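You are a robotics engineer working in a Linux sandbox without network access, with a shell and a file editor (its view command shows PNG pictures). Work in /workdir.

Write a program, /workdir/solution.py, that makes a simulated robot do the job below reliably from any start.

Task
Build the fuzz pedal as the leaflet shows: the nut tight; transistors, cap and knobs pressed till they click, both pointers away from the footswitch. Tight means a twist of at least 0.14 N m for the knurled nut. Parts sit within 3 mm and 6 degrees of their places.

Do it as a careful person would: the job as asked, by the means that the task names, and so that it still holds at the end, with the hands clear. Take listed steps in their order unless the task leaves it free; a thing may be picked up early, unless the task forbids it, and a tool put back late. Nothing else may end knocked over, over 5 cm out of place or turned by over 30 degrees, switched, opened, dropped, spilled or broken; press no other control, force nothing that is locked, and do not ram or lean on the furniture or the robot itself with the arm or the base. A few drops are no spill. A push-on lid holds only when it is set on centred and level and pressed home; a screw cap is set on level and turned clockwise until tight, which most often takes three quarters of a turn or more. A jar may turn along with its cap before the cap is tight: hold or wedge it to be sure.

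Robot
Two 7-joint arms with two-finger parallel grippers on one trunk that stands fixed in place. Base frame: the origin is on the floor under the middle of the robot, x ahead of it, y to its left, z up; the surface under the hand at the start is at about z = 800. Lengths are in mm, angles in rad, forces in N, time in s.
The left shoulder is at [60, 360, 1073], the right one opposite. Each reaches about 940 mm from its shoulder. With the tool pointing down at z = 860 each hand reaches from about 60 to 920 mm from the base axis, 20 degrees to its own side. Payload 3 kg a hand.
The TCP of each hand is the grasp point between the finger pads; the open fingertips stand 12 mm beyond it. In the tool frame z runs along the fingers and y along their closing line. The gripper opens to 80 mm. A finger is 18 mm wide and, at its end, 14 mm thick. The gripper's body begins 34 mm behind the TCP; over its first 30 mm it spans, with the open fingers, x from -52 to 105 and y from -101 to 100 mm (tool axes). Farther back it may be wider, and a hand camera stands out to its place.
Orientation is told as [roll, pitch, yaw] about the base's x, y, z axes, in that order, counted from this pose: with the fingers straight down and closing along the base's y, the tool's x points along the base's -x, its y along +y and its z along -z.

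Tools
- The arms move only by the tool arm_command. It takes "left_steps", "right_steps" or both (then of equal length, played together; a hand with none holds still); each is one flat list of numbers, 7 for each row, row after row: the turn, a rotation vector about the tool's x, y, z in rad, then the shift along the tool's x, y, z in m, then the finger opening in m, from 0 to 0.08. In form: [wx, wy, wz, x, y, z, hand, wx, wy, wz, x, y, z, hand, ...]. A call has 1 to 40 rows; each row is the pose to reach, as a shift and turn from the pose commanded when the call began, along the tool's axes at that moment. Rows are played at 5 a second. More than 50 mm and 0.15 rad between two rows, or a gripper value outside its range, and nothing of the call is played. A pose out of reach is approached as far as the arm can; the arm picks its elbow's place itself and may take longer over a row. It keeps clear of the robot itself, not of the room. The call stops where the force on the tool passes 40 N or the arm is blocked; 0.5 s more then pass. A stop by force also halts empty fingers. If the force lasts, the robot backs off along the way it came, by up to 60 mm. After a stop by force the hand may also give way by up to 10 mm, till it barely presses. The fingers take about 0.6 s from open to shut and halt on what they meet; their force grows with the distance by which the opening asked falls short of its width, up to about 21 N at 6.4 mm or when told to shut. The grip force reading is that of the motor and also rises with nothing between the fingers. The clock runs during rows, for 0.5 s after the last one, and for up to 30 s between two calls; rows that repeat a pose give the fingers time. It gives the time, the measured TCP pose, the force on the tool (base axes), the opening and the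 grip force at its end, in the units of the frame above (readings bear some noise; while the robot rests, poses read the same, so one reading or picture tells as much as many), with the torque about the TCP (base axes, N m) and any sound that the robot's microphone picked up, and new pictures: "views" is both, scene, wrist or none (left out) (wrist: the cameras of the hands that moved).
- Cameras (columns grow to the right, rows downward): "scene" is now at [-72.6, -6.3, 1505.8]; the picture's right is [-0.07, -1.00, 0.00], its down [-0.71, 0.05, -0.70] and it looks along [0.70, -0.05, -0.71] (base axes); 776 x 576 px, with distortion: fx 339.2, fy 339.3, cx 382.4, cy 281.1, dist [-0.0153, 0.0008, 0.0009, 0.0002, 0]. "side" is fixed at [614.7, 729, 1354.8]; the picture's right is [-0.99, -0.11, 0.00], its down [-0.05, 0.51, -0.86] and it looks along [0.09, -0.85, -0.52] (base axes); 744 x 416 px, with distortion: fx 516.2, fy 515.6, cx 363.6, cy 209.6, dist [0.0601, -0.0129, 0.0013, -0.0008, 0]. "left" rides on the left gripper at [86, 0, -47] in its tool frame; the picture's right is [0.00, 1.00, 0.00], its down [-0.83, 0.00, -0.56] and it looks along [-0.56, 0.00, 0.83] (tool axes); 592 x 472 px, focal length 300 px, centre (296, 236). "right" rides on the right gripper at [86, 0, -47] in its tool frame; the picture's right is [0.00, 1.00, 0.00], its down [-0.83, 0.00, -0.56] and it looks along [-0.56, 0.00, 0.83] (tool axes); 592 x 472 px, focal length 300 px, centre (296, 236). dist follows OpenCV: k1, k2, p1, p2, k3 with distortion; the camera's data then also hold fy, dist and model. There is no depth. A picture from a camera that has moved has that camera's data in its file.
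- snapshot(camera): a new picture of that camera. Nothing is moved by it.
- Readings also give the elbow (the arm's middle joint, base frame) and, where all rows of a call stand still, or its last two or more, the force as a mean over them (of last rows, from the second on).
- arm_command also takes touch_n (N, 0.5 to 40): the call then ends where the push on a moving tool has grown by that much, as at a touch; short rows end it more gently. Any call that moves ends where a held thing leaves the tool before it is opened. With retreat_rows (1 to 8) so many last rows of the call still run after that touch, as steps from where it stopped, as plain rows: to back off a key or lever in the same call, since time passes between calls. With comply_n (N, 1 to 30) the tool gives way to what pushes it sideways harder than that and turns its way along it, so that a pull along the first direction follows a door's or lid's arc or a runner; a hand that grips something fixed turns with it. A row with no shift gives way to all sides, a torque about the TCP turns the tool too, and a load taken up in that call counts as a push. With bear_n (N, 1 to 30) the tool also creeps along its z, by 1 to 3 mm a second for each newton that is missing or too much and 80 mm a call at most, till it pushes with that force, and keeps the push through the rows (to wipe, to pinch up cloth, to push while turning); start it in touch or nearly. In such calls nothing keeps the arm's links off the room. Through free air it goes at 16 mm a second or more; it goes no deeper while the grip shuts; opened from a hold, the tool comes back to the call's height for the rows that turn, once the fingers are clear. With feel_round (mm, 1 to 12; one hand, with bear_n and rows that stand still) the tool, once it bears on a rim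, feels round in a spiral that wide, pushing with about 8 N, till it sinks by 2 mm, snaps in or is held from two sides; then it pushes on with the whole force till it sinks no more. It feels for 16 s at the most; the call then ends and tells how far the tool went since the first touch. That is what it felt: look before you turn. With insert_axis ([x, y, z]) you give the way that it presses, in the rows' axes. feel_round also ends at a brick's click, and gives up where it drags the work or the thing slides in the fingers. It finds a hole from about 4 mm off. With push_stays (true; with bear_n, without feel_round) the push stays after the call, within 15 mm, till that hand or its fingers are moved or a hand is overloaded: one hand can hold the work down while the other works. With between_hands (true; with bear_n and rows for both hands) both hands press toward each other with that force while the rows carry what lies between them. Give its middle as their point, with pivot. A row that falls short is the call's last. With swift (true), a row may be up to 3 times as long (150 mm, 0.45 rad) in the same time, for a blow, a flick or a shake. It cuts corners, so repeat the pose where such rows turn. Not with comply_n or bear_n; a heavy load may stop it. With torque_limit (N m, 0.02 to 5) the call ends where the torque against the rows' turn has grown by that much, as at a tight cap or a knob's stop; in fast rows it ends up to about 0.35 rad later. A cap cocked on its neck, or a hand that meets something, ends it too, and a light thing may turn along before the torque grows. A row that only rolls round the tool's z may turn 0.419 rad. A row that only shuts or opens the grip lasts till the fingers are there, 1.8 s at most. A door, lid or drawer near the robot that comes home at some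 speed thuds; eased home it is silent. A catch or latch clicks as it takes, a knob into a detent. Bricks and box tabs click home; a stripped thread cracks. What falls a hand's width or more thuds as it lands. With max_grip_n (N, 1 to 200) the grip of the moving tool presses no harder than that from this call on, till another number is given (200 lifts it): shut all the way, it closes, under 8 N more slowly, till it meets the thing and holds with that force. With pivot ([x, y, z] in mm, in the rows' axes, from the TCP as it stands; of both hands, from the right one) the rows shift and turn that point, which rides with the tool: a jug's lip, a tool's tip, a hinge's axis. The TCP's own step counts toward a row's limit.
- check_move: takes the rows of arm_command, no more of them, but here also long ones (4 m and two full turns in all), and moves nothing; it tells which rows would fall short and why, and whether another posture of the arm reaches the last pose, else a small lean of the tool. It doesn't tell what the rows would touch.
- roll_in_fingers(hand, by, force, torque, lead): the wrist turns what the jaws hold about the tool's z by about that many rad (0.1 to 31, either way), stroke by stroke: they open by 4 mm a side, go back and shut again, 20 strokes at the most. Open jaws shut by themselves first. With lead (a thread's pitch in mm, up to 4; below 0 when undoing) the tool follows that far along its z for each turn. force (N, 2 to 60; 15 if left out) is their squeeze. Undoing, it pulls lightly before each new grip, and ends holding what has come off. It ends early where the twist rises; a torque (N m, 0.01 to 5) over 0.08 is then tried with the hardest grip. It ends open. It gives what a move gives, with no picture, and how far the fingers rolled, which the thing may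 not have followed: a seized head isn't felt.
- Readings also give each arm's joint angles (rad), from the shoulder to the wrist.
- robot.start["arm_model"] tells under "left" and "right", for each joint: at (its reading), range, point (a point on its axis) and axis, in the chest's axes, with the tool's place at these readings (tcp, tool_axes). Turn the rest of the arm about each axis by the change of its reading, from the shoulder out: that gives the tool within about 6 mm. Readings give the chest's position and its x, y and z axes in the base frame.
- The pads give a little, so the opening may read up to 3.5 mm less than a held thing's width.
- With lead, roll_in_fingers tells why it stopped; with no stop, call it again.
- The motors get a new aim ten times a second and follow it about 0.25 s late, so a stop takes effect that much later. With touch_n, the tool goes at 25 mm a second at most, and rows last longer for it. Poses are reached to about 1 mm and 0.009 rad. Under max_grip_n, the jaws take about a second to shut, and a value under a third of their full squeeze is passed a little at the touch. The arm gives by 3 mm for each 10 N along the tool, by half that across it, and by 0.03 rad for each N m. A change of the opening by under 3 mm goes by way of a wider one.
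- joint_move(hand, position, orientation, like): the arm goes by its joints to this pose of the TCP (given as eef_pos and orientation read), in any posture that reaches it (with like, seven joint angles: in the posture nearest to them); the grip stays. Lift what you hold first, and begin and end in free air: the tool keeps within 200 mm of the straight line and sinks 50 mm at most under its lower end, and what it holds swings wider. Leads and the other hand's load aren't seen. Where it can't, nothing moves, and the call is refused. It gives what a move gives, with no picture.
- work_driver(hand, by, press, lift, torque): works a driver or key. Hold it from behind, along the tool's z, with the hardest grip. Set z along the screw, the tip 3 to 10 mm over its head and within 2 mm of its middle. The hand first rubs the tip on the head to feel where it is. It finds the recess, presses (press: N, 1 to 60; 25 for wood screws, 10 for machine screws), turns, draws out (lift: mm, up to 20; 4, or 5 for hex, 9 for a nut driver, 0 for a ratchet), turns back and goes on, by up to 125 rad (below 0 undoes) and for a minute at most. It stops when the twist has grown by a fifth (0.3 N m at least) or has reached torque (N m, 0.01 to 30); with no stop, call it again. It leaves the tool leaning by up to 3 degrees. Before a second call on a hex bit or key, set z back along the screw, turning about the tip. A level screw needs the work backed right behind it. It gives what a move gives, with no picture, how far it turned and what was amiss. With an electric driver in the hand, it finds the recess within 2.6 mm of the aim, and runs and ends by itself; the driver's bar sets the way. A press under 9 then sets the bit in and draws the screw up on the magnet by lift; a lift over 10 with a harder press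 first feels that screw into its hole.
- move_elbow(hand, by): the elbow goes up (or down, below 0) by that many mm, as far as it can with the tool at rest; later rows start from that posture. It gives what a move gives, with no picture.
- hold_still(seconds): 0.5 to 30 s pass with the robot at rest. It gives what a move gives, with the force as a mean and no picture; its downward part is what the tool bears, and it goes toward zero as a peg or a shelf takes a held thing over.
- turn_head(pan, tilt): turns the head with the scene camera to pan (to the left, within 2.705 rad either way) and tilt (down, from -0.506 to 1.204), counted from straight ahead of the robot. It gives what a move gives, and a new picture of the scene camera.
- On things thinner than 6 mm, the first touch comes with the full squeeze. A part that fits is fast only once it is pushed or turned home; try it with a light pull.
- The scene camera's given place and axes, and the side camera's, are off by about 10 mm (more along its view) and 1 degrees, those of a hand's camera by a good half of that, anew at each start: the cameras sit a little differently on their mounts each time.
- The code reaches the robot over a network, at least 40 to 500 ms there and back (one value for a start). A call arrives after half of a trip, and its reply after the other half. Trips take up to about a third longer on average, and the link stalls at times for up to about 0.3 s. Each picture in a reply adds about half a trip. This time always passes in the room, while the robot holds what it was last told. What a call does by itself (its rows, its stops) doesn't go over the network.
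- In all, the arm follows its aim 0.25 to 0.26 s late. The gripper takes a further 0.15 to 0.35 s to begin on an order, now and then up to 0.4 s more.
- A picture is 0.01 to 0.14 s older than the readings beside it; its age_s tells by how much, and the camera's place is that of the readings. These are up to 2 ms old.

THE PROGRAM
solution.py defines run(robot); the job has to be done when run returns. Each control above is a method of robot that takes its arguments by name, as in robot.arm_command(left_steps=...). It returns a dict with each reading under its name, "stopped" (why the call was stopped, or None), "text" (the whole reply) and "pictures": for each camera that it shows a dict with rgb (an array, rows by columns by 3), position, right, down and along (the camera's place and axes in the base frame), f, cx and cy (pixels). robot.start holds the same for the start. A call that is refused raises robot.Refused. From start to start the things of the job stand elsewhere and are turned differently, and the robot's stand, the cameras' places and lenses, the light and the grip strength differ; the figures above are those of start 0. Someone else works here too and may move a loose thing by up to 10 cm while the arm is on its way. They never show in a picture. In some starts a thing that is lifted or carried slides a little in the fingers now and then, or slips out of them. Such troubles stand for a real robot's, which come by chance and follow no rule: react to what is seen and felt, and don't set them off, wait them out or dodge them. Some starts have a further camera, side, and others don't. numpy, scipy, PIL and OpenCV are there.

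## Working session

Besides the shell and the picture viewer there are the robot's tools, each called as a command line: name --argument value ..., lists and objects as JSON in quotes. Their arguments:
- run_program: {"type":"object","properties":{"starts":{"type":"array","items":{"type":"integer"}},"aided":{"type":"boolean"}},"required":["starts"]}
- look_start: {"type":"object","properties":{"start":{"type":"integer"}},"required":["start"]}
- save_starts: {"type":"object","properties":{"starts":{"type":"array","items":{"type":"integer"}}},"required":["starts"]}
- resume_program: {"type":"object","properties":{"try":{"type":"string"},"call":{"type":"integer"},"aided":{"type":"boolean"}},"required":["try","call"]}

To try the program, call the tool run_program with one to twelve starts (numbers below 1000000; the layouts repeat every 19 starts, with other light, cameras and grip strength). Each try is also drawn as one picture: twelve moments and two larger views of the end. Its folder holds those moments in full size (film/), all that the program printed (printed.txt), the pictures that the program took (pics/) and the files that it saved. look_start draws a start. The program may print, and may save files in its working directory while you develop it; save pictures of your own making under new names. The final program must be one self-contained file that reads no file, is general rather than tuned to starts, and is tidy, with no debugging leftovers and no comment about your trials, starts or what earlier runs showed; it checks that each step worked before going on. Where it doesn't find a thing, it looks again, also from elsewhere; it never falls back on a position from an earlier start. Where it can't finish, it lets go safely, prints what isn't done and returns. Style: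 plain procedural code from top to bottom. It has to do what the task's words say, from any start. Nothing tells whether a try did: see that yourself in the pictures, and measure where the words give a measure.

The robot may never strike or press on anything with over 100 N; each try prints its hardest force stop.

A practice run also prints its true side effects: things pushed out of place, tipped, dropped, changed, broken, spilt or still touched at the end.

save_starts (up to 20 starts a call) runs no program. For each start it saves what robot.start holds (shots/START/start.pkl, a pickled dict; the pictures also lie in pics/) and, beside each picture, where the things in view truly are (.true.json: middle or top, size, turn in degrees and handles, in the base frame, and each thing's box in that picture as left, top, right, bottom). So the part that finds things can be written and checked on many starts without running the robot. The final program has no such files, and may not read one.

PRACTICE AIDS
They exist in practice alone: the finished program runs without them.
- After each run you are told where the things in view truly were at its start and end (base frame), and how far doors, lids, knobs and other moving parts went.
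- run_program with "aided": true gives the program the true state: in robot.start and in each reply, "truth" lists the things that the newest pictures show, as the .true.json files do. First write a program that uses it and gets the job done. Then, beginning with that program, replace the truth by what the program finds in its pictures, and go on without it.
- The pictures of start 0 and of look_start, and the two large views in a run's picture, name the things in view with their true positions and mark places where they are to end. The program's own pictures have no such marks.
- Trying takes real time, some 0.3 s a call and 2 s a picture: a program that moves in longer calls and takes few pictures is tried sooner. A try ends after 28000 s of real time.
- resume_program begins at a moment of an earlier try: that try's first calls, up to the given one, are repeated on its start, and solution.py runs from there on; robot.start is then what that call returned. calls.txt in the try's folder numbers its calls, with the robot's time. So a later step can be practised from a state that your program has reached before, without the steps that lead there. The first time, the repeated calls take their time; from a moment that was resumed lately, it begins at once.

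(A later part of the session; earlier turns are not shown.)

```bash
cd /workdir; ls; wc -l src/*.py; cat src/80_handle.py
```

```text
dev
pics
runs
shots
solution.py
src
start0
  248 src/10_arm.py
  198 src/20_space.py
  173 src/30_survey.py
   97 src/40_models.py
  146 src/50_fit.py
  206 src/60_find.py
  197 src/65_track.py
  160 src/70_grasp.py
  304 src/80_handle.py
  154 src/90_main.py
 1883 total


# ---------------------------------------------------------------- handling the parts

HANDY = np.array([560.0, 0.0, MAT_Z])
RUN_IN = np.array([7, 2.5, 0])
NUDGES = [np.vstack([np.zeros((2, 3)), apply(spin(turn), ring_points(radius, 0, 4))]) for radius, turn in ((0.7, 0), (1.2, 0.8), (1.0, 0))]
SLIDES = ((0, 0), (3.5, 0), (7, 0), (1.5, 0.17), (1.5, -0.17))


def squeeze(robot, hand, span):
    """Shuts the fingers gently, then fully. Tells whether they hold something of this width."""
    set_opening(robot, hand, 0, max_grip_n=6)
    follow(robot, hand, [tool_pose(hand)] * 4, max_grip_n=200)
    log('  grip', hand, span, width(hand), state['reading'][hand + '_grip_force'])  #DBG
    return max(span - 3.5, 1.5) < width(hand) < span + 2


def release(robot, hand, clearance=RELEASE):
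    """Opens the fingers and draws them up and away."""
    state['held'].pop(hand, None)
    set_opening(robot, hand, width(hand) + 1.5 + clearance)
    move(robot, hand, backed(tool_pose(hand), 35), 9)
    update_heights()


def pick(robot, name, plan):
    """Takes the part up, unless it has been moved meanwhile. Tells whether the hand holds it."""
    hand, pose = plan['hand'], state['parts'][name]
    goal = pose @ plan['closing']
    if not travel(robot, hand, backed(goal, 32), plan['opening']):
        return False
    views = [photo(robot, hand)]
    seen = refine(name, pose, views, WIDE, SLIDING)
    marks, moved = agreement(name, seen, views), np.linalg.norm(middle_of(name, seen) - middle_of(name))
    log('  over', name, np.round(marks, 2), round(moved, 2))  #DBG
    dump('over', name=name, views=views, pose=seen)  #DBG
    if marks[0] < 0.3 or moved > 2:
        return False
    way = unit(goal[:3, 3] - backed(goal, 1)[:3, 3])
    stopped = approach(robot, hand, goal, (20, 9, 4, 0), 1.5, 4, way)
    log('  down', stopped, round(miss(hand, goal), 2))  #DBG
    opening, resting = plan['opening'], plan['use'] == 'rest'
    if miss(hand, goal) > 2.8:
        opening = plan['span'] + 4
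        move(robot, hand, backed(tool_pose(hand), 3))
        set_opening(robot, hand, opening)
        stopped = approach(robot, hand, goal, (miss(hand, goal), 0), 1, 4, way)
        log('  down', stopped, round(miss(hand, goal), 2))  #DBG
    if miss(hand, goal) > 2.8 + 3 * resting or not (squeeze(robot, hand, plan['span']) or (resting and width(hand) > 2)):
        state['misses'].append(goal)
        release(robot, hand, opening - width(hand) - 1.5)
        return False
    offset = inverse(tool_pose(hand)) @ goal
    state['held'][hand] = name, pose_of(offset[:3, 3] * [1, 0, 1], turn_of(offset) * [0, 1, 0]) @ inverse(plan['grasp'])
    bed = (modelled_heights([name]) > TABLE_Z) * (apply(pose, shape_of(name)['corners'])[:, 2].min() - 2)
    state['clutter'] = np.maximum(state['clutter'], bed * (bed > MAT_Z + 2))
    update_heights()
    move(robot, hand, backed(tool_pose(hand), 40), 7)
    return hand in state['held']


def set_down(robot, hand):
    """Puts what the hand holds on a roomy place on the mat, not too far away."""
    name, load = state['held'][hand]
    model = shape_of(name)
    room = cv2.distanceTransform(np.uint8(np.abs(state['heights'][0] - MAT_Z) < 2), cv2.DIST_L2, 5)

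    def landings(x):
        spots = apply(state['parts']['mat'], np.c_[x[:, :2], 0 * x[:, 0]])
        leaning = spin(x[:, 2]) @ pitch(x[:, 3]) @ DOWN
        corners = apply(leaning @ load, model['corners'])
        bottom = corners[..., 2].min(1)
        lowest = np.minimum(bottom, apply(leaning, finger_points(0))[..., 2].min(1) - 1.2)
        tools = pose_of(spots - np.c_[corners[..., :2].mean(1), lowest]) @ leaning
        costs = (landing_costs(name, tools @ load) + 0.3 * x[:, 3] ** 2 + 0.3 * (bottom - lowest)
                 + 0.005 * np.linalg.norm(spots - HANDY, axis=1) + 0.08 * np.maximum(model['size'].max() / 2 + 45 - room[cells(spots)], 0))
        return tools, costs + pose_costs(hand, tools, width(hand), width(hand) + 18)
    x, cost = minimise(lambda x: landings(x)[1], ((-80, 80), (-235, 235), (-3.5, 3.5), (-0.5, 0.85)))
    goal = landings(x)[0][0]
    log('  set down', name, x[0].round(2), round(cost, 1), round(np.degrees(tilt_of(goal @ load))))  #DBG
    if travel(robot, hand, raised(goal, 30)):
        approach(robot, hand, goal, (18, 10, -0.3), 0.8, 2.5)
    release(robot, hand, 16)


def plan_shove(name):
    """The best stroke of the shut fingers that pushes a part to a roomier and nearer place: cost, first pose, shift and hand."""
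    update_heights(without=name)
    centre, corners = middle_of(name), apply(state['parts'][name], shape_of(name)['corners'])
    floor, top, radius = corners[:, 2].min(), corners[:, 2].max(), shape_of(name)['size'].max() / 2
    room = cv2.distanceTransform(np.uint8(state['heights'][0] < floor + 3), cv2.DIST_L2, 5)
    tip = box_points((-9, 9), (-14.5, 14.5), (-4.5, TIP), 2.5)

    def strokes(hand, x):
        ways, tools = spin(x[:, 0]), pose_of(turn=np.c_[x[:, 1:3], 0 * x[:, 0]]) @ spin(x[:, 3]) @ DOWN
        ahead, aside, up = np.moveaxis(apply(inverse(ways) @ tools, tip), -1, 0)
        lift = floor + 1.5 - up.min(1)
        heights = up + lift[:, None]
        weights = np.exp(ahead / 2) / (1 + np.exp(np.minimum(heights - centre[2], 30)))
        middle = np.average(aside, 1, weights)
        breadth = np.sqrt(np.average((aside - middle[:, None]) ** 2, 1, weights))
        behind = apply(inverse(ways), corners - centre)[..., 0].min(1) - 4 - np.where(heights < top + 2, ahead, -99).max(1)
        firsts = pose_of(centre * [1, 1, 0]) @ ways @ pose_of(np.c_[behind, -middle, lift]) @ inverse(ways) @ tools
        shifts = x[:, 4:] * ways[:, :3, 0]
        costs = 0.06 * np.linalg.norm(centre + shifts - HANDY, axis=1) - 0.06 * np.linalg.norm(centre - HANDY) - 0.4 * breadth
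        for share in (0, 0.5, 1):
            costs += pose_costs(hand, pose_of(share * shifts) @ firsts, 0, 0)
            costs += 0.15 * share * np.maximum(radius + 20 - room[cells(centre + share * shifts)], 0)
        return costs + 6, firsts, shifts
    plans = []
    for hand in HANDS:
        x, _ = minimise(lambda x: strokes(hand, x)[0], ((-3.5, 3.5), (-0.6, 0.6), (-0.8, 0.6), (-3.5, 3.5), (25, 55)))
        plans.append((*(figure[0] for figure in strokes(hand, x)), hand))
    update_heights()
    return min(plans, key=lambda plan: plan[0])


def shove(robot, name):
    """Pushes a part that can't be grasped where it lies. Tells whether the fingers got behind it."""
    cost, first, shift, hand = plan_shove(name)
    log(' SHOVE', name, hand, round(cost, 1), first[:3, 3].round(), first[:3, 2].round(2), shift.round())  #DBG
    if cost >= IMPOSSIBLE or not travel(robot, hand, raised(first, 32), 0):
        return False
    approach(robot, hand, first, (20, 9, 4, 0), 1.5, 3)
    behind = miss(hand, first) < 3.5
    if behind:
        stopped = move(robot, hand, pose_of(shift) @ first, 2.5, touch_n=4)
        log('  shoved', stopped, tool_pose(hand)[:3, 3].round())  #DBG
        state['parts'][name] = pose_of((tool_pose(hand) - first)[:3, 3] * [0.9, 0.9, 0]) @ state['parts'][name]
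    move(robot, hand, raised(tool_pose(hand), 35), 9)
    return behind


def hand_over(robot, giver):
    """Passes a transistor that is held by its peg to the other hand. Returns the hand that holds it by its can, or None."""
    (name, load), taker = state['held'][giver], other_hand(giver)
    can = grips_of(name)[0]

    def taking_costs(x):
        grasps, _, _, costs = grasps_of(can, x)
        seats = seating_poses(name, inverse(grasps), x[:, 7])
        return costs + holding_costs(name, 'seat', inverse(grasps)) + pose_costs(taker, seats, can['span'], can['span'] + RELEASE)
    x, cost = minimise(taking_costs, ((0, 0), (-0.5, 0), (-2, 2), (0, 8), (14, 14), (0, 0), (0, 0), (-3.5, 3.5)))
    grasp = grasps_of(can, x)[0][0]
    grasp = spin(heading(load[2, :3]) - heading(grasp[:3, 0])) @ grasp
    up, side = -unit(load[2, :3] + grasp[:3, 2]), SIDE[giver] * unit(grasp[:3, 2] - load[2, :3])
    upright = pose_of(turn=Rotation.from_matrix([np.cross(side, up), side, up]).as_rotvec())

    def meeting_costs(x):
        meetings = pose_of(x[:, :3], x[:, 3:]) @ upright
        return (pose_costs(giver, meetings @ inverse(load), 4, 12) + pose_costs(taker, meetings @ grasp, 9, 24)
                + pose_costs(taker, meetings @ grasp @ pose_of((0, 0, -150)), 24, 24) + np.sum(x[:, 3:] ** 2, 1))
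    x, meeting_cost = minimise(meeting_costs, ((520, 680), (-30, 30), (980, 1020), (-0.4, 0.4), (-0.4, 0.4), (-0.9, 0.9)))
    meeting = pose_of(x[0, :3], x[0, 3:]) @ upright
    log('  meeting', x[0].round(2), round(cost, 1), round(meeting_cost, 1))  #DBG
    if cost + meeting_cost > IMPOSSIBLE or not travel(robot, giver, meeting @ inverse(load)):
        return None
    views = [photo(robot, giver)]
    if travel(robot, taker, meeting @ grasp @ pose_of((0, 0, -150)), 24):
        for shift in ((0, 22, -50), (0, -22, -50), (0, 0, -32)):
            move(robot, taker, meeting @ grasp @ pose_of(shift), 20)
            views.append(photo(robot, taker))
    pose = refine(name, tool_pose(giver) @ load, views, (6, *WIDE), (9, 9, 9, 0.5, 0.5, 0.5))
    marks = agreement(name, pose, views)
    log('  offered', (inverse(tool_pose(giver) @ load) @ pose)[:3, 2:].T.round(2).tolist(), np.round(marks, 2))  #DBG
    dump('offer', name=name, views=views, pose=pose)  #DBG
    taken = False
    if giver in state['held'] and len(views) > 1 and marks[0] > 0.35:
        stopped = approach(robot, taker, pose @ grasp, (24, 14, 8, 4, 2, 0), 1, 4, (pose @ grasp)[:3, 2])
        log('  taking', stopped, round(miss(taker, pose @ grasp), 2))  #DBG
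        taken = miss(taker, pose @ grasp) < 2.2 and squeeze(robot, taker, can['span'])
    if taken:
        state['held'].pop(giver, None)
        state['held'][taker] = name, inverse(tool_pose(taker)) @ pose
    leaver = giver if taken else taker
    set_opening(robot, leaver, 24)
    move(robot, leaver, tool_pose(leaver) @ pose_of((0, 0, -150)), 12)
    travel(robot, leaver, PARKED[leaver])
    return taker if taker in state['held'] else None


def measure_load(robot, hand):
    """Corrects the pose of the held part from a picture, as it may have slid. Tells whether the picture shows it."""
    views = [photo(robot, hand)]
    if hand not in state['held']:
        return False
    (name, load), tool = state['held'][hand], tool_pose(hand)
    spreads = (0.4, 0.2, 1.2, 0.04 if name == 'cover' else 0.01, 0.04, 0.01)
    fits = [refine(name, tool @ pose_of((0, 0, slide)) @ pitch(turn) @ load, views, (8, 5, 3, 2, 1.2, 0.7), spreads, tool)
            for slide, turn in SLIDES]
    shares = np.array([agreement(name, pose, views)[0] for pose in fits])
    pose = fits[np.argmax(shares - 0.08 * np.any(SLIDES, 1))]
    if 'knob' in name:
        turned = turn_of(inverse(pose) @ true_to_pointer(pose, views))[2]
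        pose = pose @ spin(turned * (0.35 if abs(turned) < 0.09 else 1))
    log('  in hand', ((middle_of(name, pose) - middle_of(name, tool @ load)) @ tool[:3, :3]).round(2), np.degrees(turn_of(pose @ inverse(tool @ load)) @ tool[:3, :3]).round(1), np.round(shares, 2), width(hand), middle_of(name, pose).round(1), truth(name))  #DBG
    dump('held', name=name, views=views, pose=pose)  #DBG
    state['held'][hand] = name, inverse(tool) @ pose
    state['parts'][name] = pose
    return shares.max() > 0.35


def feel_for_seat(robot, hand, goal, nudges):
    """Lowers the held part till it touches. Where that is on a rim, lifts it a little and tries beside.

    Returns how far above the goal it ends; nothing once it has clicked."""
    (name, load), clicks = state['held'][hand], state['clicks']
    step, force, near = (0.35, 2, 1.2) if name in TRANSISTORS else (0.8, 4, 2.5)
    stopped = approach(robot, hand, goal, [*(SEATS[name][3] + RUN_IN), -1.5], step, force, point=load[:3, 3])
    log('  lowered', stopped, ((tool_pose(hand) @ load)[:3, 3] - (goal @ load)[:3, 3]).round(2), truth(name))  #DBG
    for nudge in nudges:
        gap = tool_pose(hand)[2, 3] - goal[2, 3]
        if gap < near or hand not in state['held'] or state['clicks'] > clicks:
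            break
        move(robot, hand, pose_of(nudge) @ raised(goal, gap + 2))
        stopped = move(robot, hand, raised(tool_pose(hand), -gap - 3.5), step, touch_n=force)
        log('  peck', stopped, ((tool_pose(hand) @ load)[:3, 3] - (goal @ load)[:3, 3]).round(2), truth(name))  #DBG
    return (tool_pose(hand)[2, 3] - goal[2, 3]) * (state['clicks'] == clicks)


def insert(robot, hand):
    """Sets the held part on its seat, presses it in if it is a cap or a knob, and lets go. Tells whether it went on."""
    name, load = state['held'][hand]
    entry, clicks = SEATS[name][3], state['clicks']
    (turn,), cost = minimise(lambda x: pose_costs(hand, seating_poses(name, load, x[:, 0]), width(hand) + 1, width(hand) + 1 + RELEASE),
                             ((-3.5, 3.5),), 3)
    if cost > 3: log('  seating', name, turn.round(2), round(cost, 1))  #DBG
    if not travel(robot, hand, raised(seating_poses(name, load, turn)[0], entry + 14)):
        return False
    for nudges in NUDGES:
        if not measure_load(robot, hand):
            return False
        goal = seating_poses(name, state['held'][hand][1], turn)[0]
        gap = feel_for_seat(robot, hand, goal, nudges)
        if hand not in state['held']:
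            return False
        if gap < (2.5 if name in PRESSED_ON + ('nut',) else 3.5):
            break
        move(robot, hand, raised(goal, entry + 14), 4)
    else:
        return False
    if name in PRESSED_ON and state['clicks'] == clicks:
        stopped = move(robot, hand, raised(tool_pose(hand), -7), 0.6, touch_n=10)
        log('  pressed', stopped, (tool_pose(hand)[:3, 3] - goal[:3, 3]).round(2))  #DBG
    if name in PRESSED_ON and state['clicks'] > clicks:
        state['fastened'].append(name)
    release(robot, hand)
    return name in state['parts']


def press_down(robot, names, force):
    """Presses with the fingertips on one part, or on two side by side."""
    tops = np.array([apply(state['parts'][name], [shape_of(name)['size'] * UP])[0] for name in names])
    opening = max(np.linalg.norm(tops[0, :2] - tops[-1, :2]) - 14.5, 0)
    above = pose_of(np.r_[tops.mean(0)[:2], tops[:, 2].max() + 4]) @ spin(heading(state['parts']['base'][:3, 0]))

    def poses(x):
        return above @ pitch(x[:, 0]) @ spin(np.pi * np.round(x[:, 1])) @ DOWN @ pose_of((0, 0, -TIP))
    plans = {hand: minimise(lambda x: pose_costs(hand, poses(x), opening, opening) + 9 * x[:, 0] ** 2, ((-0.35, 0.35), (0, 1)), 3)
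             for hand in HANDS}
    hand = min(HANDS, key=lambda hand: plans[hand][1])
    goal = poses(plans[hand][0])[0]
    log('  press', names, hand, plans[hand])  #DBG
    if plans[hand][1] < IMPOSSIBLE and travel(robot, hand, raised(goal, 30), opening):
        stopped = approach(robot, hand, goal, (12, 5, 0, -9 - 0.45 * force), 0.6, force)
        log('  pressed', stopped, (tool_pose(hand)[:3, 3] - goal[:3, 3]).round(2), state['reading'][hand + '_ft_force'])  #DBG
        move(robot, hand, raised(tool_pose(hand), 45), 7)


def roll(robot, hand, angle, step, **options):
    """Turns the tool clockwise about its own axis. Tells whether the twist stopped it."""
    count = int(np.ceil(abs(angle) / step))
    stopped = follow(robot, hand, list(tool_pose(hand) @ spin(np.arange(1, count + 1) * angle / count)), **options)
    if options: log('   roll', round(angle, 2), options.get('torque_limit'), stopped, tool_pose(hand)[:3, 3].round(1), joints(hand)[6], state['reading'][hand + '_torque'], state['reading'][hand + '_ft_force'], width(hand))  #DBG
    return 'torque' in (stopped or '')


def turn_nut(robot, twist):
    """Runs the nut down stroke by stroke, bearing on it so that the pedal stays put. Tells whether it took this twist.

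    The last stroke is slow, and goes on a little beyond the twist for a margin."""
    upright = pose_of(seat_of('nut')[:3, 3] + (15.5 - SEATS['nut'][2]) * UP) @ DOWN
    hand = min(HANDS, key=lambda hand: np.linalg.norm(upright[:3, 3] - shoulder(hand)))
    start = upright @ spin(SIDE[hand] * (solve_joints(hand, upright[None])[0][0, 6] - MIDDLE_ROLL) - 2.1)
    if not travel(robot, hand, raised(start, 35), 32):
        return False
    snug = tight = False
    for stroke in range(16):
        if approach(robot, hand, start, (12, 4, 0) if stroke == 0 else (0, 0), 2, 4) or not squeeze(robot, hand, 21.5):
            break
        if snug:
            tight = roll(robot, hand, 0.64, 0.04, bear_n=4, torque_limit=twist)
            if tight:
                roll(robot, hand, 0.2, 0.04, bear_n=4)
            break
        begun = joints(hand)[6]
        snug = roll(robot, hand, 4.2, 0.2, bear_n=4, torque_limit=0.08)
        follow(robot, hand, [tool_pose(hand)] * 3, 32)
        for _ in range(3):
            if abs(joints(hand)[6] - begun) > 0.2:
                roll(robot, hand, SIDE[hand] * (joints(hand)[6] - begun), 0.3)
    release(robot, hand)
    return tight
```

```bash
cd /workdir; cat src/90_main.py; cat dev/t_x.py
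```

```text
# ---------------------------------------------------------------- the job

def move_aside(robot, name):
    """Brings a loose part to a roomy place on the mat."""
    for _ in range(4):
        if not locate(robot, name):
            return
        plan = plan_with_room(name, ['rest'])
        log(' ASIDE', name, plan['cost'])  #DBG
        if plan['cost'] >= IMPOSSIBLE and not shove(robot, name):
            return
        if plan['cost'] < IMPOSSIBLE and pick(robot, name, plan):
            set_down(robot, plan['hand'])
            return


def fetch_early(robot):
    """Moves the parts that would be hard to reach behind the pedal by the time they are needed."""
    loose, later = dict(state['parts']), {}
    for name in SEATS:
        if name in loose and name != 'board':
            later[name] = plan_grasp(name)['cost']
        state['parts'][name] = raised(seat_of(name), -SEATS[name][2])
    state['parts'] = loose
    update_heights()
    log(' later', np.round(list(later.values()), 1))  #DBG
    for name, cost in later.items():
        if name in state['parts'] and (cost >= IMPOSSIBLE or (cost > 4 and cost > plan_grasp(name)['cost'] + 1.5)):
            move_aside(robot, name)


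def plan_with_room(name, uses=('seat', 'pass', 'rest')):
    """Plans a grasp. If there is none, plans again without the low things seen round the part, which may be false."""
    plan = plan_grasp(name, uses)
    if plan['cost'] >= IMPOSSIBLE:
        near = cv2.dilate(modelled_heights([name]), disc(30)) > TABLE_Z
        state['clutter'][near & (state['clutter'] < MAT_Z + 12)] = 0
        plan = plan_grasp(name, uses)
        log(' NO PLAN', name, plan['cost'])  #DBG
    return plan


def make_room(robot, name):
    """For a part that can't be grasped: moves its nearest loose neighbour away, or else has the part sought anew."""
    gaps = {other: np.linalg.norm(apply(pose, shape_of(other)['edges'][:, 0]) - middle_of(name), axis=1).min()
            for other, pose in state['parts'].items() if other not in state['fitted'] + ['mat', name]}
    if min(gaps.values(), default=np.inf) < 90:
        move_aside(robot, min(gaps, key=gaps.get))
    else:
        doubt(name)


def fit_part(robot, name, attempt):
    """One attempt to bring a part onto its seat, or at least to a place from which that can be done."""
    if not locate(robot, name):
        return
    if attempt > 0:
        inspect(robot, *[name] * bool(sits(name)))
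    if next_step() != (fit_part, name):
        return
    plan = plan_with_room(name)
    log(' plan', name, 'hand' in plan and (plan['hand'], plan['use'], round(plan['cost'], 1), plan['span'], round(plan['opening']), round(np.degrees(lean_of(state['parts'][name] @ plan['closing'])))))  #DBG
    if plan['cost'] >= IMPOSSIBLE and not shove(robot, name):
        make_room(robot, name)
    if plan['cost'] >= IMPOSSIBLE or not pick(robot, name, plan):
        return
    hand = hand_over(robot, plan['hand']) if plan['use'] == 'pass' else plan['hand']
    if hand is not None and plan['use'] != 'rest' and insert(robot, hand):
        inspect(robot, name)
    for hand in list(state['held']):
        set_down(robot, hand)


def look_again(robot, name, attempt):
    """A part that has clicked home can't be taken off again. If it still looks wrong, that is only noted."""
    state['parts'][name] = seat_of(name)
    inspect(robot, name)
    if name not in state['fitted']:
        state['fitted'].append(name)
        state['askew'].add(name)


def press_home(robot, name, attempt):
    """Presses a cap or knob till it clicks; the transistors both at once, since the board would tip under one."""
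    names, clicks = TRANSISTORS if name in TRANSISTORS else (name,), state['clicks']
    loose = sum(not is_home(each) for each in names)
    press_down(robot, names, min(20 + 6 * attempt, 32))
    inspect(robot, *names)
    if state['clicks'] >= clicks + max(loose, 1) or (name in TRANSISTORS and all(map(is_home, names))):
        state['fastened'] += names


def tighten_nut(robot, name, attempt):
    tight = turn_nut(robot, max(0.185 - 0.008 * attempt, 0.16))
    inspect(robot, name)
    if tight and is_home(name):
        state['fastened'].append(name)


FASTENINGS = {'transistor 2': press_home, 'nut': tighten_nut, 'cap': press_home, 'cream knob': press_home, 'blue knob': press_home}
ATTEMPTS = {fit_part: 10, look_again: 10, press_home: 4, tighten_nut: 6}


def next_step():
    """The first step of the leaflet that isn't done: an action and the part's name."""
    for name in SEATS:
        if name not in state['fitted']:
            return look_again if name in state['fastened'] else fit_part, name
        if name in FASTENINGS and name not in state['fastened']:
            return FASTENINGS[name], name
    return None


def build(robot):
    """Does the leaflet's steps in their order. Returns what went wrong, or None."""
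    high = overview(robot)
    calibrate(sum(high, []))
    find_mat(sum(high, []))
    if 'mat' not in state['parts']:
        return 'the work mat was not found'
    note_clutter(high)
    survey(robot, high)
    if not any(locate(robot, 'base') for _ in range(3)):
        return 'the base was not found'
    state['parts']['base'][2, 3] = MAT_Z
    fetch_early(robot)
    attempts = {}
    while next_step():
        action, name = step = next_step()
        attempts[step] = attempts.get(step, -1) + 1
        if attempts[step] == ATTEMPTS[action]:
            return f"the {name} could not be {'fitted' if action is fit_part else 'fastened'}"
        log('STEP', action.__name__, name, attempts[step])  #DBG
        action(robot, name, attempts[step])
    return None


def run(robot):
    start_state(robot)
    try:
        trouble = build(robot)
    except robot.Refused as refusal:
        trouble = f'a move was refused ({refusal})'
    for hand in list(state['held']):
        set_down(robot, hand)
    for hand in HANDS:
        travel(robot, hand, PARKED[hand])
    undone = [name for name in SEATS if name not in state['fitted'] or name in FASTENINGS and name not in state['fastened']]
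    print('The pedal is built.' if trouble is None else f"Stopped, as {trouble}. Not done: {', '.join(undone)}.")
    if state['askew']:
        print(f"These have clicked home but look askew: {', '.join(state['askew'])}.")
    log('END', trouble, state['askew'])  #DBG
exec(open('/workdir/dev/off.py').read())
exec(open('/workdir/src/90_main.py').read())
np.set_printoptions(precision=2,suppress=True,linewidth=220)
log=lambda *a:None
run=sys.argv[1]; d=undump(dfile(run,1)); state['misses']=[]; state['clutter'][:]=0; note_clutter(d['pairs']); cl=state['clutter'].copy()
e=undump(dfile(run,int(sys.argv[2]))); state['misses']=[]; state['clutter']=cl; n=e['name']; state['parts'][n]=P=e['pose']; note_clutter(e['pairs'],middle_of(n))
for k in range(2):
    t=time.time(); c,f,s,h=plan_shove(n); print(run,middle_of(n),h,round(c,1),f[:3,3],'along',f[:3,2],'close',f[:3,1],s,round(time.time()-t))
for yaw in (0,0.8,1.6,2.4,4):
    state['parts'][n]=pose_of(middle_of(n,P)+0.9*s)@spin(yaw)@pose_of(-middle_of(n,P))@P; p=plan_grasp(n); print('  ',yaw,p.get('use'),round(p['cost'],1),p.get('span'))
```

```bash
cd /workdir; cat src/10_arm.py src/20_space.py
```

```text
"""Builds the fuzz pedal of the leaflet. Lengths are in mm, poses are 4 x 4 matrices in the base frame."""
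import itertools

import cv2
import numpy as np
from scipy import ndimage
from scipy.optimize import least_squares
from scipy.spatial import ConvexHull
from scipy.spatial.transform import Rotation

HANDS = ('left', 'right')
SIDE = {'left': 1.0, 'right': -1.0}
UP = np.array([0.0, 0.0, 1.0])
TABLE_Z = 800.0
MAT_Z = 812.0

state = {}


# ---------------------------------------------------------------- geometry

def unit(v):
    return v / np.maximum(np.linalg.norm(v, axis=-1, keepdims=True), 1e-9)


def pose_of(position=(0, 0, 0), turn=(0, 0, 0)):
    """Pose from a position and a rotation vector; either may be a list of them."""
    position, turn = np.broadcast_arrays(np.asarray(position, float), np.asarray(turn, float))
    pose = np.tile(np.eye(4), position.shape[:-1] + (1, 1))
    pose[..., :3, :3] = Rotation.from_rotvec(turn.reshape(-1, 3).copy()).as_matrix().reshape(position.shape + (3,))
    pose[..., :3, 3] = position
    return pose


def spin(angle):
    return pose_of(turn=np.multiply.outer(angle, UP))


def pitch(angle):
    return pose_of(turn=np.multiply.outer(angle, [0.0, 1.0, 0.0]))


def raised(pose, height):
    return pose_of(np.multiply.outer(height, UP)) @ pose


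def inverse(pose):
    return np.linalg.inv(pose)


def apply(pose, points):
    return np.asarray(points, float) @ np.swapaxes(pose[..., :3, :3], -1, -2) + pose[..., None, :3, 3]


def turn_of(pose):
    return Rotation.from_matrix(pose[..., :3, :3]).as_rotvec()


def heading(vector):
    return np.arctan2(vector[..., 1], vector[..., 0])


def angle_between(a, b):
    return np.arccos(np.clip(np.sum(unit(a) * unit(b), -1), -1, 1))


def twist(a, b, axis):
    """The angle from a to b about an axis that is square to both."""
    return np.arctan2(np.sum(np.cross(a, b) * axis, -1), np.sum(a * b, -1))


def wrapped(angle):
    return (angle + np.pi) % (2 * np.pi) - np.pi


def box_points(xs, ys, zs, step):
    """Points on the faces of a box."""
    axes = [np.linspace(a, b, int(np.ceil(abs(b - a) / step)) + 1) for a, b in (xs, ys, zs)]
    points = np.stack(np.meshgrid(*axes), -1).reshape(-1, 3)
    return points[((points == points.min(0)) | (points == points.max(0))).any(1)]


def ring_points(radius, z, count):
    angles = np.arange(count) * 2 * np.pi / count
    return np.c_[radius * np.cos(angles), radius * np.sin(angles), np.full(count, z)]


# ---------------------------------------------------------------- the arms

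DOWN = pitch(np.pi)
CAMERA_TILT = 0.5973
CAMERA_MOUNT = pose_of((86, 0, -47)) @ pitch(-CAMERA_TILT) @ spin(np.pi / 2)
UPPER_ARM, LOWER_ARM, WRIST_OFFSET, HAND_LENGTH = 326.6, 392.8, 88.0, 207.0
ELBOW_OFFSETS = (0.2554, 0.2116)
MIDDLE_ROLL = -0.785
TIP = 12.5
FELL_SHORT = 'fell short'


def take_reading(reply):
    """Keeps the readings, counts the clicks, and follows what the hands hold."""
    state['reading'].update(reply)
    state['clicks'] += sum(line.count('snap') for line in reply['text'].split('\n') if line.startswith('heard:'))
    for line in reply['text'].split('\n'): line.startswith('heard:') and log('  ', line)  #DBG
    for hand, (name, load) in list(state['held'].items()):
        state['parts'][name] = tool_pose(hand) @ load
        if width(hand) < 1.2 or 'left the tool' in (reply.get('stopped') or ''):
            log('  DROP', name, middle_of(name).round(), round(width(hand), 1))  #DBG
            del state['held'][hand]
            lose(name)
    return reply


def lose(name):
    state['last seen'][name] = middle_of(name)
    del state['parts'][name]


def tool_pose(hand):
    reading = state['reading']
    turn = Rotation.from_euler('xyz', reading[hand + '_orientation']).as_rotvec()
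    return pose_of(reading[hand + '_eef_pos'], turn) @ DOWN


def joints(hand):
    return np.array(state['reading'][hand + '_joint angles'], float)


def width(hand):
    return state['reading'][hand + '_gripper_width']


def other_hand(hand):
    return HANDS[hand == 'left']


def forward(hand, angles):
    """Tool poses, joint axes and joint points for rows of joint angles."""
    arm = state['arms'][hand]
    moved = np.tile(state['chest'], (len(angles), 1, 1))
    axes, points = [], []
    for i in range(7):
        axis, point = unit(np.array(arm['axis'][i])), np.array(arm['point'][i])
        axes.append(moved[:, :3, :3] @ axis)
        points.append(apply(moved, [point])[:, 0])
        turned = pose_of(point, np.outer(angles[:, i] - arm['at'][i], axis))
        moved = moved @ turned @ pose_of(-point)
    tool = pose_of(arm['tcp'], Rotation.from_matrix(np.transpose(arm['tool_axes'])).as_rotvec())
    return moved @ tool, np.stack(axes, 1), np.stack(points, 1)


def shoulder(hand):
    return apply(state['chest'], state['arms'][hand]['point'])[1]


def solve_joints(hand, poses):
    """Joint angles for tool poses with the elbow up, and by how much each is out of reach (mm, or rad / 100)."""
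    along = poses[:, :3, 2]
    forearm = flange = poses[:, :3, 3] - HAND_LENGTH * along - shoulder(hand)
    for _ in range(12):
        pivot = unit(np.cross(forearm, along))
        wrist = flange - WRIST_OFFSET * np.cross(along, pivot)
        reach = np.linalg.norm(wrist, axis=1)
        bend = np.arccos(np.clip((reach ** 2 - UPPER_ARM ** 2 - LOWER_ARM ** 2) / (2 * UPPER_ARM * LOWER_ARM), -1, 1))
        lean = angle_between(wrist, UP) - np.arctan2(LOWER_ARM * np.sin(bend), UPPER_ARM + LOWER_ARM * np.cos(bend))
        level = unit(wrist * [1, 1, 0])
        slope = (lean + bend + ELBOW_OFFSETS[1])[:, None]
        forearm = level * np.sin(slope) + UP * np.cos(slope)
    swing, turn, roll = SIDE[hand] * np.array([-heading(wrist), twist(np.cross(UP, level), pivot, -forearm),
                                               twist(np.cross(along, pivot), -poses[:, :3, 0], -along)])
    angles = np.c_[swing, lean - ELBOW_OFFSETS[0], 0 * lean, bend + sum(ELBOW_OFFSETS), turn,
                   angle_between(forearm, along), MIDDLE_ROLL + wrapped(roll - MIDDLE_ROLL)]
    low, high = np.transpose(state['arms'][hand]['range'])
    beyond = np.c_[low + 0.15 - angles, angles + 0.15 - high, 0.25 + 0.2 * np.abs(turn) - angles[:, 5]].max(1)
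    return angles, np.maximum(100 * beyond, reach + 1.5 - UPPER_ARM - LOWER_ARM)


def line(start, goal, step=45.0, turn_step=0.13):
    """Poses along the straight line from start (left out) to goal."""
    shift, turn = goal[:3, 3] - start[:3, 3], turn_of(goal @ inverse(start))
    count = int(max(1, np.ceil(np.linalg.norm(shift) / step), np.ceil(np.linalg.norm(turn) / turn_step)))
    share = np.arange(1, count + 1)[:, None] / count
    return list(pose_of(start[:3, 3] + share * shift, share * turn) @ pose_of(turn=turn_of(start)))


def follow(robot, hand, poses, opening=None, **options):
    """Plays the poses as rows. Returns why the arm stopped early, or None."""
    if opening is not None:
        state['opening'][hand] = float(np.clip(opening, 0, 80))
    origin = tool_pose(hand)
    for first in range(0, len(poses), 40):
        batch = np.array(poses[first:first + 40])
        steps = inverse(origin) @ batch
        rows = np.c_[turn_of(steps), steps[:, :3, 3] / 1000, np.full(len(steps), state['opening'][hand] / 1000)]
        reply = take_reading(robot.arm_command(**{hand + '_steps': rows.ravel().tolist()}, **options))
        if 'limit' in (reply['stopped'] or '') or 'block' in (reply['stopped'] or ''): log('  HARD', hand, reply['stopped'][8:150], tool_pose(hand)[:3, 3].round(), reply[hand + '_ft_force'], width(hand))  #DBG
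        origin = batch[-1]
        if reply['stopped'] or miss(hand, origin) > 25:
            return reply['stopped'] or FELL_SHORT
    return None


def move(robot, hand, goal, step=45.0, opening=None, **options):
    return follow(robot, hand, line(tool_pose(hand), goal, step), opening, **options)


def sweep(robot, hand, path, opening=None, step=45.0):
    """Follows a path of close poses in as few rows as will do, and dwells for one row at its end."""
    rows = [tool_pose(hand)]
    for pose, after in zip(path[:-1], path[1:]):
        if len(line(rows[-1], after, step)) > 1:
            rows += line(rows[-1], pose, step)
    return follow(robot, hand, rows[1:] + line(rows[-1], path[-1], step) + [path[-1]], opening)


def set_opening(robot, hand, opening, **options):
    follow(robot, hand, [tool_pose(hand)], opening, **options)


def miss(hand, goal):
    """How far the tool is from a pose, with a turn counted at 50 mm from the TCP."""
    offset = inverse(goal) @ tool_pose(hand)
    return np.linalg.norm(offset[:3, 3]) + 50 * np.linalg.norm(turn_of(offset))


def approach(robot, hand, goal, gaps, step, force, way=-UP, point=(0, 0, 0)):
    """Comes up to a pose along one way, halting at these gaps to average out the arm's play at one point of the tool.

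    The last stretch is gone in short steps. Returns why it stopped early, or None."""
    stopped = move(robot, hand, pose_of(-gaps[0] * way) @ goal, 4, touch_n=max(force, 4))
    for count, gap in enumerate(gaps[1:], 2):
        error = apply(goal, [point])[0] - apply(tool_pose(hand), [point])[0]
        shift = (error @ way - gap) * way + (error - (error @ way) * way) / count
        options = {'step': step, 'touch_n': force} if count == len(gaps) else {'step': 4, 'touch_n': max(force, 4)}
        stopped = stopped or move(robot, hand, pose_of(shift) @ tool_pose(hand), **options)
    return stopped


def start_state(robot):
    start = robot.start
    chest = pose_of(start['chest position'], Rotation.from_matrix(np.transpose(start['chest axes'])).as_rotvec())
    state.clear()
    state.update(arms=start['arm_model'], chest=chest, reading={}, clicks=0, random=np.random.default_rng(0),
                 parts={}, held={}, fitted=['base'], fastened=[], askew=set(), doubts=[], misses=[],
                 clutter=np.zeros(MAP_SIZE, np.float32), tint={hand: MAT_TINT for hand in HANDS},
                 opening={hand: 80.0 for hand in HANDS}, correction={hand: np.eye(4) for hand in HANDS})
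    state['last seen'] = {}
    take_reading(start)


# ---------------------------------------------------------------- free space

MAP_CORNER = np.array([250.0, -750.0])
MAP_SIZE = (900, 1500)
HIGH_Z = 1080.0
TALL_Z = 875.0
CARRYING_Z = 885.0
PARKED = {hand: pose_of((340, 440 * SIDE[hand], 1150)) @ DOWN for hand in HANDS}
FINGER_POINTS = np.vstack([box_points((-9, 9), (1, 14.5), (-4.5, TIP), 4.5)]
                          + [box_points((-10.5, 10.5), (7, outer), (z, z), 5.5) for outer, z in ((17, -8), (20, -14), (23, -21), (26, -28))])
BODY_POINTS = np.vstack([
    box_points((-18, 18), (-104, 104), (-34, -34), 9), box_points((-19, 19), (-104, 104), (-60, -47), 13),
    box_points((-23, 23), (-104, 104), (-110, -75), 23), box_points((-52, -27), (-18, 18), (-81, -44), 9),
    box_points((75, 110), (-14, 14), (-82, -48), 10), box_points((30, 75), (-14, 14), (-100, -80), 15),
    box_points((-25, 25), (45, 95), (-160, -115), 25)] + [ring_points(48, z, 16) for z in (-110, -140, -170, -200)])
SWAYS = pose_of(turn=[(0, 0, 0), (0.3, 0, 0), (-0.3, 0, 0), (0, 0, 0.7), (0, 0, -0.7)])
FOREARM = ((0, 0), (0, 70), (0.15, 65), (0.3, 50), (0.45, 25), (0.6, 0), (0.8, 0))
BALL_POINTS = np.vstack([ring_points(1, 0, 16), ring_points(0.8, -0.6, 12), ring_points(0.4, -0.92, 6)])


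def disc(radius):
    return cv2.getStructuringElement(cv2.MORPH_ELLIPSE, (2 * radius + 1, 2 * radius + 1))


def cells(points):
    return tuple(np.clip((points[..., k] - (MAP_CORNER[k] - 0.5)).astype(np.int32), 0, MAP_SIZE[k] - 1) for k in (0, 1))


def set_heights(heights):
    """Keeps two maps of what stands on the bench: a tight one, and one with a wide margin."""
    heights = heights.astype(np.float32)
    state['heights'] = np.array([cv2.dilate(heights, disc(2)), cv2.dilate(heights, disc(9)) + 3])


def room_under(points):
    """The least free height under each set of points, by the tight map and by the wide one."""
    rows, columns = cells(points)
    index = rows * MAP_SIZE[1] + columns
    return np.array([(points[..., 2] - heights.take(index)).min(-1) for heights in state['heights']])


def finger_points(opening):
    finger = FINGER_POINTS + np.multiply.outer(opening, [[0, 0.5, 0]])
    return np.concatenate([finger, finger * [1, -1, 1]], -2)


def hand_room(poses):
    """Free height under the gripper at any opening, with the wide margin; below zero it would touch."""
    return room_under(apply(poses, np.vstack([BODY_POINTS, *finger_points([0, 40, 80])])))[1]


def arm_room(hand, angles):
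    """Free height under the wrist and forearm for rows of joint angles."""
    _, axes, points = forward(hand, angles)
    wrist, elbow = points[:, 5], points[:, 3]
    middles = np.stack([points[:, 6], (wrist + points[:, 6]) / 2]
                       + [wrist + share * (elbow - wrist) + bulge * axes[:, 5] for share, bulge in FOREARM], 1)
    return room_under((middles[:, :, None] + 60 * BALL_POINTS).reshape(len(angles), -1, 3))[1]


def load_room(hand, poses):
    """Free height under what the hand holds."""
    if hand not in state['held']:
        return np.full(len(poses), np.inf)
    name, load = state['held'][hand]
    return room_under(apply(poses @ load, shape_of(name)['edges'][::4, 0]))[1]


def usable(hand, poses):
    """Whether the arm reaches each pose with ease and with room to spare."""
    angles, beyond = solve_joints(hand, poses)
    return (beyond < -3) & (arm_room(hand, angles) > 0) & (hand_room(poses) > 12)


def raise_elbow(robot, hand):
    """Brings the arm back to the posture with the elbow up, on which all checks of its room rest."""
    postures = np.array([joints(hand), solve_joints(hand, tool_pose(hand)[None])[0][0]])
    elbow, wanted = forward(hand, postures)[2][:, 3]
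    if np.linalg.norm(wanted - elbow) > 60 and wanted[2] > elbow[2] + 5:
        before = tool_pose(hand), joints(hand), state['reading']['time_s']  #DBG
        take_reading(robot.move_elbow(hand=hand, by=float(wanted[2] - elbow[2] + 20)))
        log('   elbow', hand, (wanted - elbow).round(), (wanted - forward(hand, joints(hand)[None])[2][0, 3]).round(), round(miss(hand, before[0]), 1), round(state['reading']['time_s'] - before[2], 1), before[1][:3], joints(hand)[:3])  #DBG


def rise(hand, pose, level):
    """Poses from this one up to the level, drawn toward the shoulder as far as the arm's length requires."""
    poses = raised(pose, np.linspace(0, max(level - pose[2, 3], 0), 24))
    angles, beyond = solve_joints(hand, poses)
    pulls = 1.2 * np.maximum(beyond - max(beyond[0], -3), 0) * (angles[:, 3] < sum(ELBOW_OFFSETS) + 0.25)
    return pose_of(np.outer(pulls, unit((shoulder(hand) - pose[:3, 3]) * [1, 1, 0]))) @ poses


def route(hand, goal):
    """The lowest way to the goal that has room, as three paths: up, across by the joints, and down."""
    here = tool_pose(hand)
    lowest = max(min(here[2, 3], goal[2, 3]), CARRYING_Z * (miss(hand, goal) > 70))
    routes = []
    for level in np.arange(lowest, max(lowest, here[2, 3], goal[2, 3], HIGH_Z + 90) + 1, 20.0):
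        up, down = rise(hand, here, level), rise(hand, goal, level)[::-1]
        angles, beyond = solve_joints(hand, np.array([up[-1], down[0]]))
        angles[0, 6] = joints(hand)[6] + wrapped(angles[0, 6] - joints(hand)[6])
        between = np.linspace(angles[0], angles[1], int(np.abs(angles[1] - angles[0]).sum() / 0.04) + 2)
        across = forward(hand, between)[0]
        room = np.min([hand_room(across) - 15, load_room(hand, across) - 15, arm_room(hand, between)])
        routes.append((min(room, 10 * (12 - beyond.max())), up, [*across[1:-1], down[0]], down))
        if routes[-1][0] > 0:
            break
    return max(routes, key=lambda way: way[0])[1:]


def travel(robot, hand, goal, opening=None):
    """Goes over everything in the way to the goal. Tells whether the hand got there with all it held."""
    other, holding = other_hand(hand), hand in state['held']
    if goal is not PARKED[hand] and other not in state['held'] and miss(other, PARKED[other]) > 40:
        travel(robot, other, PARKED[other])
    for _ in range(2):
        up, across, down = route(hand, goal)
        stopped = (miss(hand, up[-1]) > 1 and sweep(robot, hand, up)) or sweep(robot, hand, across, opening)
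        if not stopped or stopped == FELL_SHORT:
            raise_elbow(robot, hand)
        if not stopped and miss(hand, goal) > 3:
            stopped = sweep(robot, hand, down, step=30)
        if stopped: log('  travel', hand, stopped, round(miss(hand, goal), 1), goal[:3, 3].round(), tool_pose(hand)[:3, 3].round(), joints(hand).round(2), solve_joints(hand, goal[None])[0][0].round(2))  #DBG
        if stopped != FELL_SHORT:
            break
    if not stopped and miss(hand, goal) > 3:
        move(robot, hand, goal)
    if not stopped and miss(hand, goal) > 3: log('  travel', hand, stopped, round(miss(hand, goal), 1), goal[:3, 3].round(), tool_pose(hand)[:3, 3].round(), joints(hand).round(2), solve_joints(hand, goal[None])[0][0].round(2))  #DBG
    return miss(hand, goal) < 4 and holding == (hand in state['held'])


def viewing_pose(target, distance, yaw, slant):
    """Tool poses whose camera looks at the target along the heading yaw, slant away from straight down."""
    camera = pose_of(target) @ spin(yaw) @ pitch(-np.asarray(slant)) @ DOWN @ spin(np.pi / 2)
    return camera @ pose_of(np.multiply.outer(distance, -UP)) @ inverse(CAMERA_MOUNT)


def photo(robot, hand):
    picture = take_reading(robot.snapshot(camera=hand))['pictures'][hand]
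    axes = Rotation.from_matrix(np.c_[picture['right'], picture['down'], picture['along']])
    lens = np.array([[picture['f'], 0, picture['cx'] - 0.5], [0, picture['f'], picture['cy'] - 0.5], [0, 0, 1]])
    fingers = [tool_pose(each) @ spin(turn) @ pose_of((0, width(each) / 2, 0)) for each in HANDS for turn in (0, np.pi)]
    return {'rgb': np.ascontiguousarray(picture['rgb']), 'hand': hand, 'lens': lens, 'opening': width(hand),
            'given': pose_of(picture['position'], axes.as_rotvec()), 'fingers': fingers}


def stereo_pair(robot, hand, middles, distances):
    """Two pictures taken side by side, from the first of these viewpoints that the arm can use."""
    poses = np.array([middles @ pose_of(np.outer(np.minimum(distances, 240) * share, (0, 1, 0))) for share in (-0.11, 0.11)])
    for first in range(0, len(middles), 60):
        good = usable(hand, poses[:, first:first + 60].reshape(-1, 4, 4)).reshape(2, -1).all(0)
        if good.any():
            chosen = first + np.argmax(good)
            pair = [dict(photo(robot, hand), nearest=0.55 * min(distances[chosen], 245))
                    for pose in poses[:, chosen] if travel(robot, hand, pose, 80)]
            return [pair] if len(pair) == 2 else []
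    return []


def overview(robot):
    """Stereo pairs of the bench from above all that may stand on it."""
    set_heights(np.full(MAP_SIZE, HIGH_Z - 12))
    for hand in HANDS:
        here = tool_pose(hand)
        move(robot, hand, raised(here, max(HIGH_Z + 50 - here[2, 3], 1)))
    yaws, slants = np.array(list(itertools.product((0, -0.3, 0.3, -0.6, 0.6, -1, 1), (0, 0.15, 0.3)))).T
    pairs = []
    for hand in HANDS:
        for y, yaw, slant in ((260, 0.7, 0.55), (40, -1.0, 0.3), (120, -2.6, 0.05)):
            distances = (HIGH_Z + 130 - MAT_Z) / np.cos(slant + slants)
            middles = viewing_pose((700, SIDE[hand] * y, MAT_Z), distances, SIDE[hand] * yaw + yaws, slant + slants)
            pairs += stereo_pair(robot, hand, middles, distances)
    return pairs


def look(robot, target, distance, name=None):
    """Two stereo pairs of a point from different sides, with as little as possible in the line of sight."""
    yaws, slants, distances, sway = np.array(list(itertools.product(
        np.arange(20) * np.pi / 10, (0.15, 0.4, 0.62, 0.85), distance * np.array([1, 1.2, 1.5, 2]), range(len(SWAYS))))).T
    middles = viewing_pose(target, distances, yaws, slants) @ CAMERA_MOUNT @ SWAYS[sway.astype(int)] @ inverse(CAMERA_MOUNT)
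    rays = unit((middles @ CAMERA_MOUNT)[:, :3, 3] - target)
    sight = target + ring_points(6, 0, 4)[:, None] + rays[:, None, None] * np.arange(4.0, distance, 4)[:, None]
    update_heights(without=name)
    hidden = (sight[..., 2] < state['heights'][0][cells(sight)]).any(2).mean(1)
    update_heights()
    cost = 2 * hidden + 2 * distances / distance + np.abs(slants - 0.55) + 0.25 * (sway > 0)
    pairs = []
    for hand in sorted(HANDS, key=lambda hand: -SIDE[hand] * target[1]):
        for _ in range(2 - len(pairs)):
            order = np.argsort(cost + 0.08 * np.linalg.norm(turn_of(middles @ inverse(tool_pose(hand))), axis=1))
            taken = stereo_pair(robot, hand, middles[order], distances[order])
            for first, second in taken:
                used = (first['given'][:3, 3] + second['given'][:3, 3]) / 2 - target
                cost = cost + 2 * np.maximum(0.9 - angle_between(rays, used), 0)
            pairs += taken
    return pairs
```

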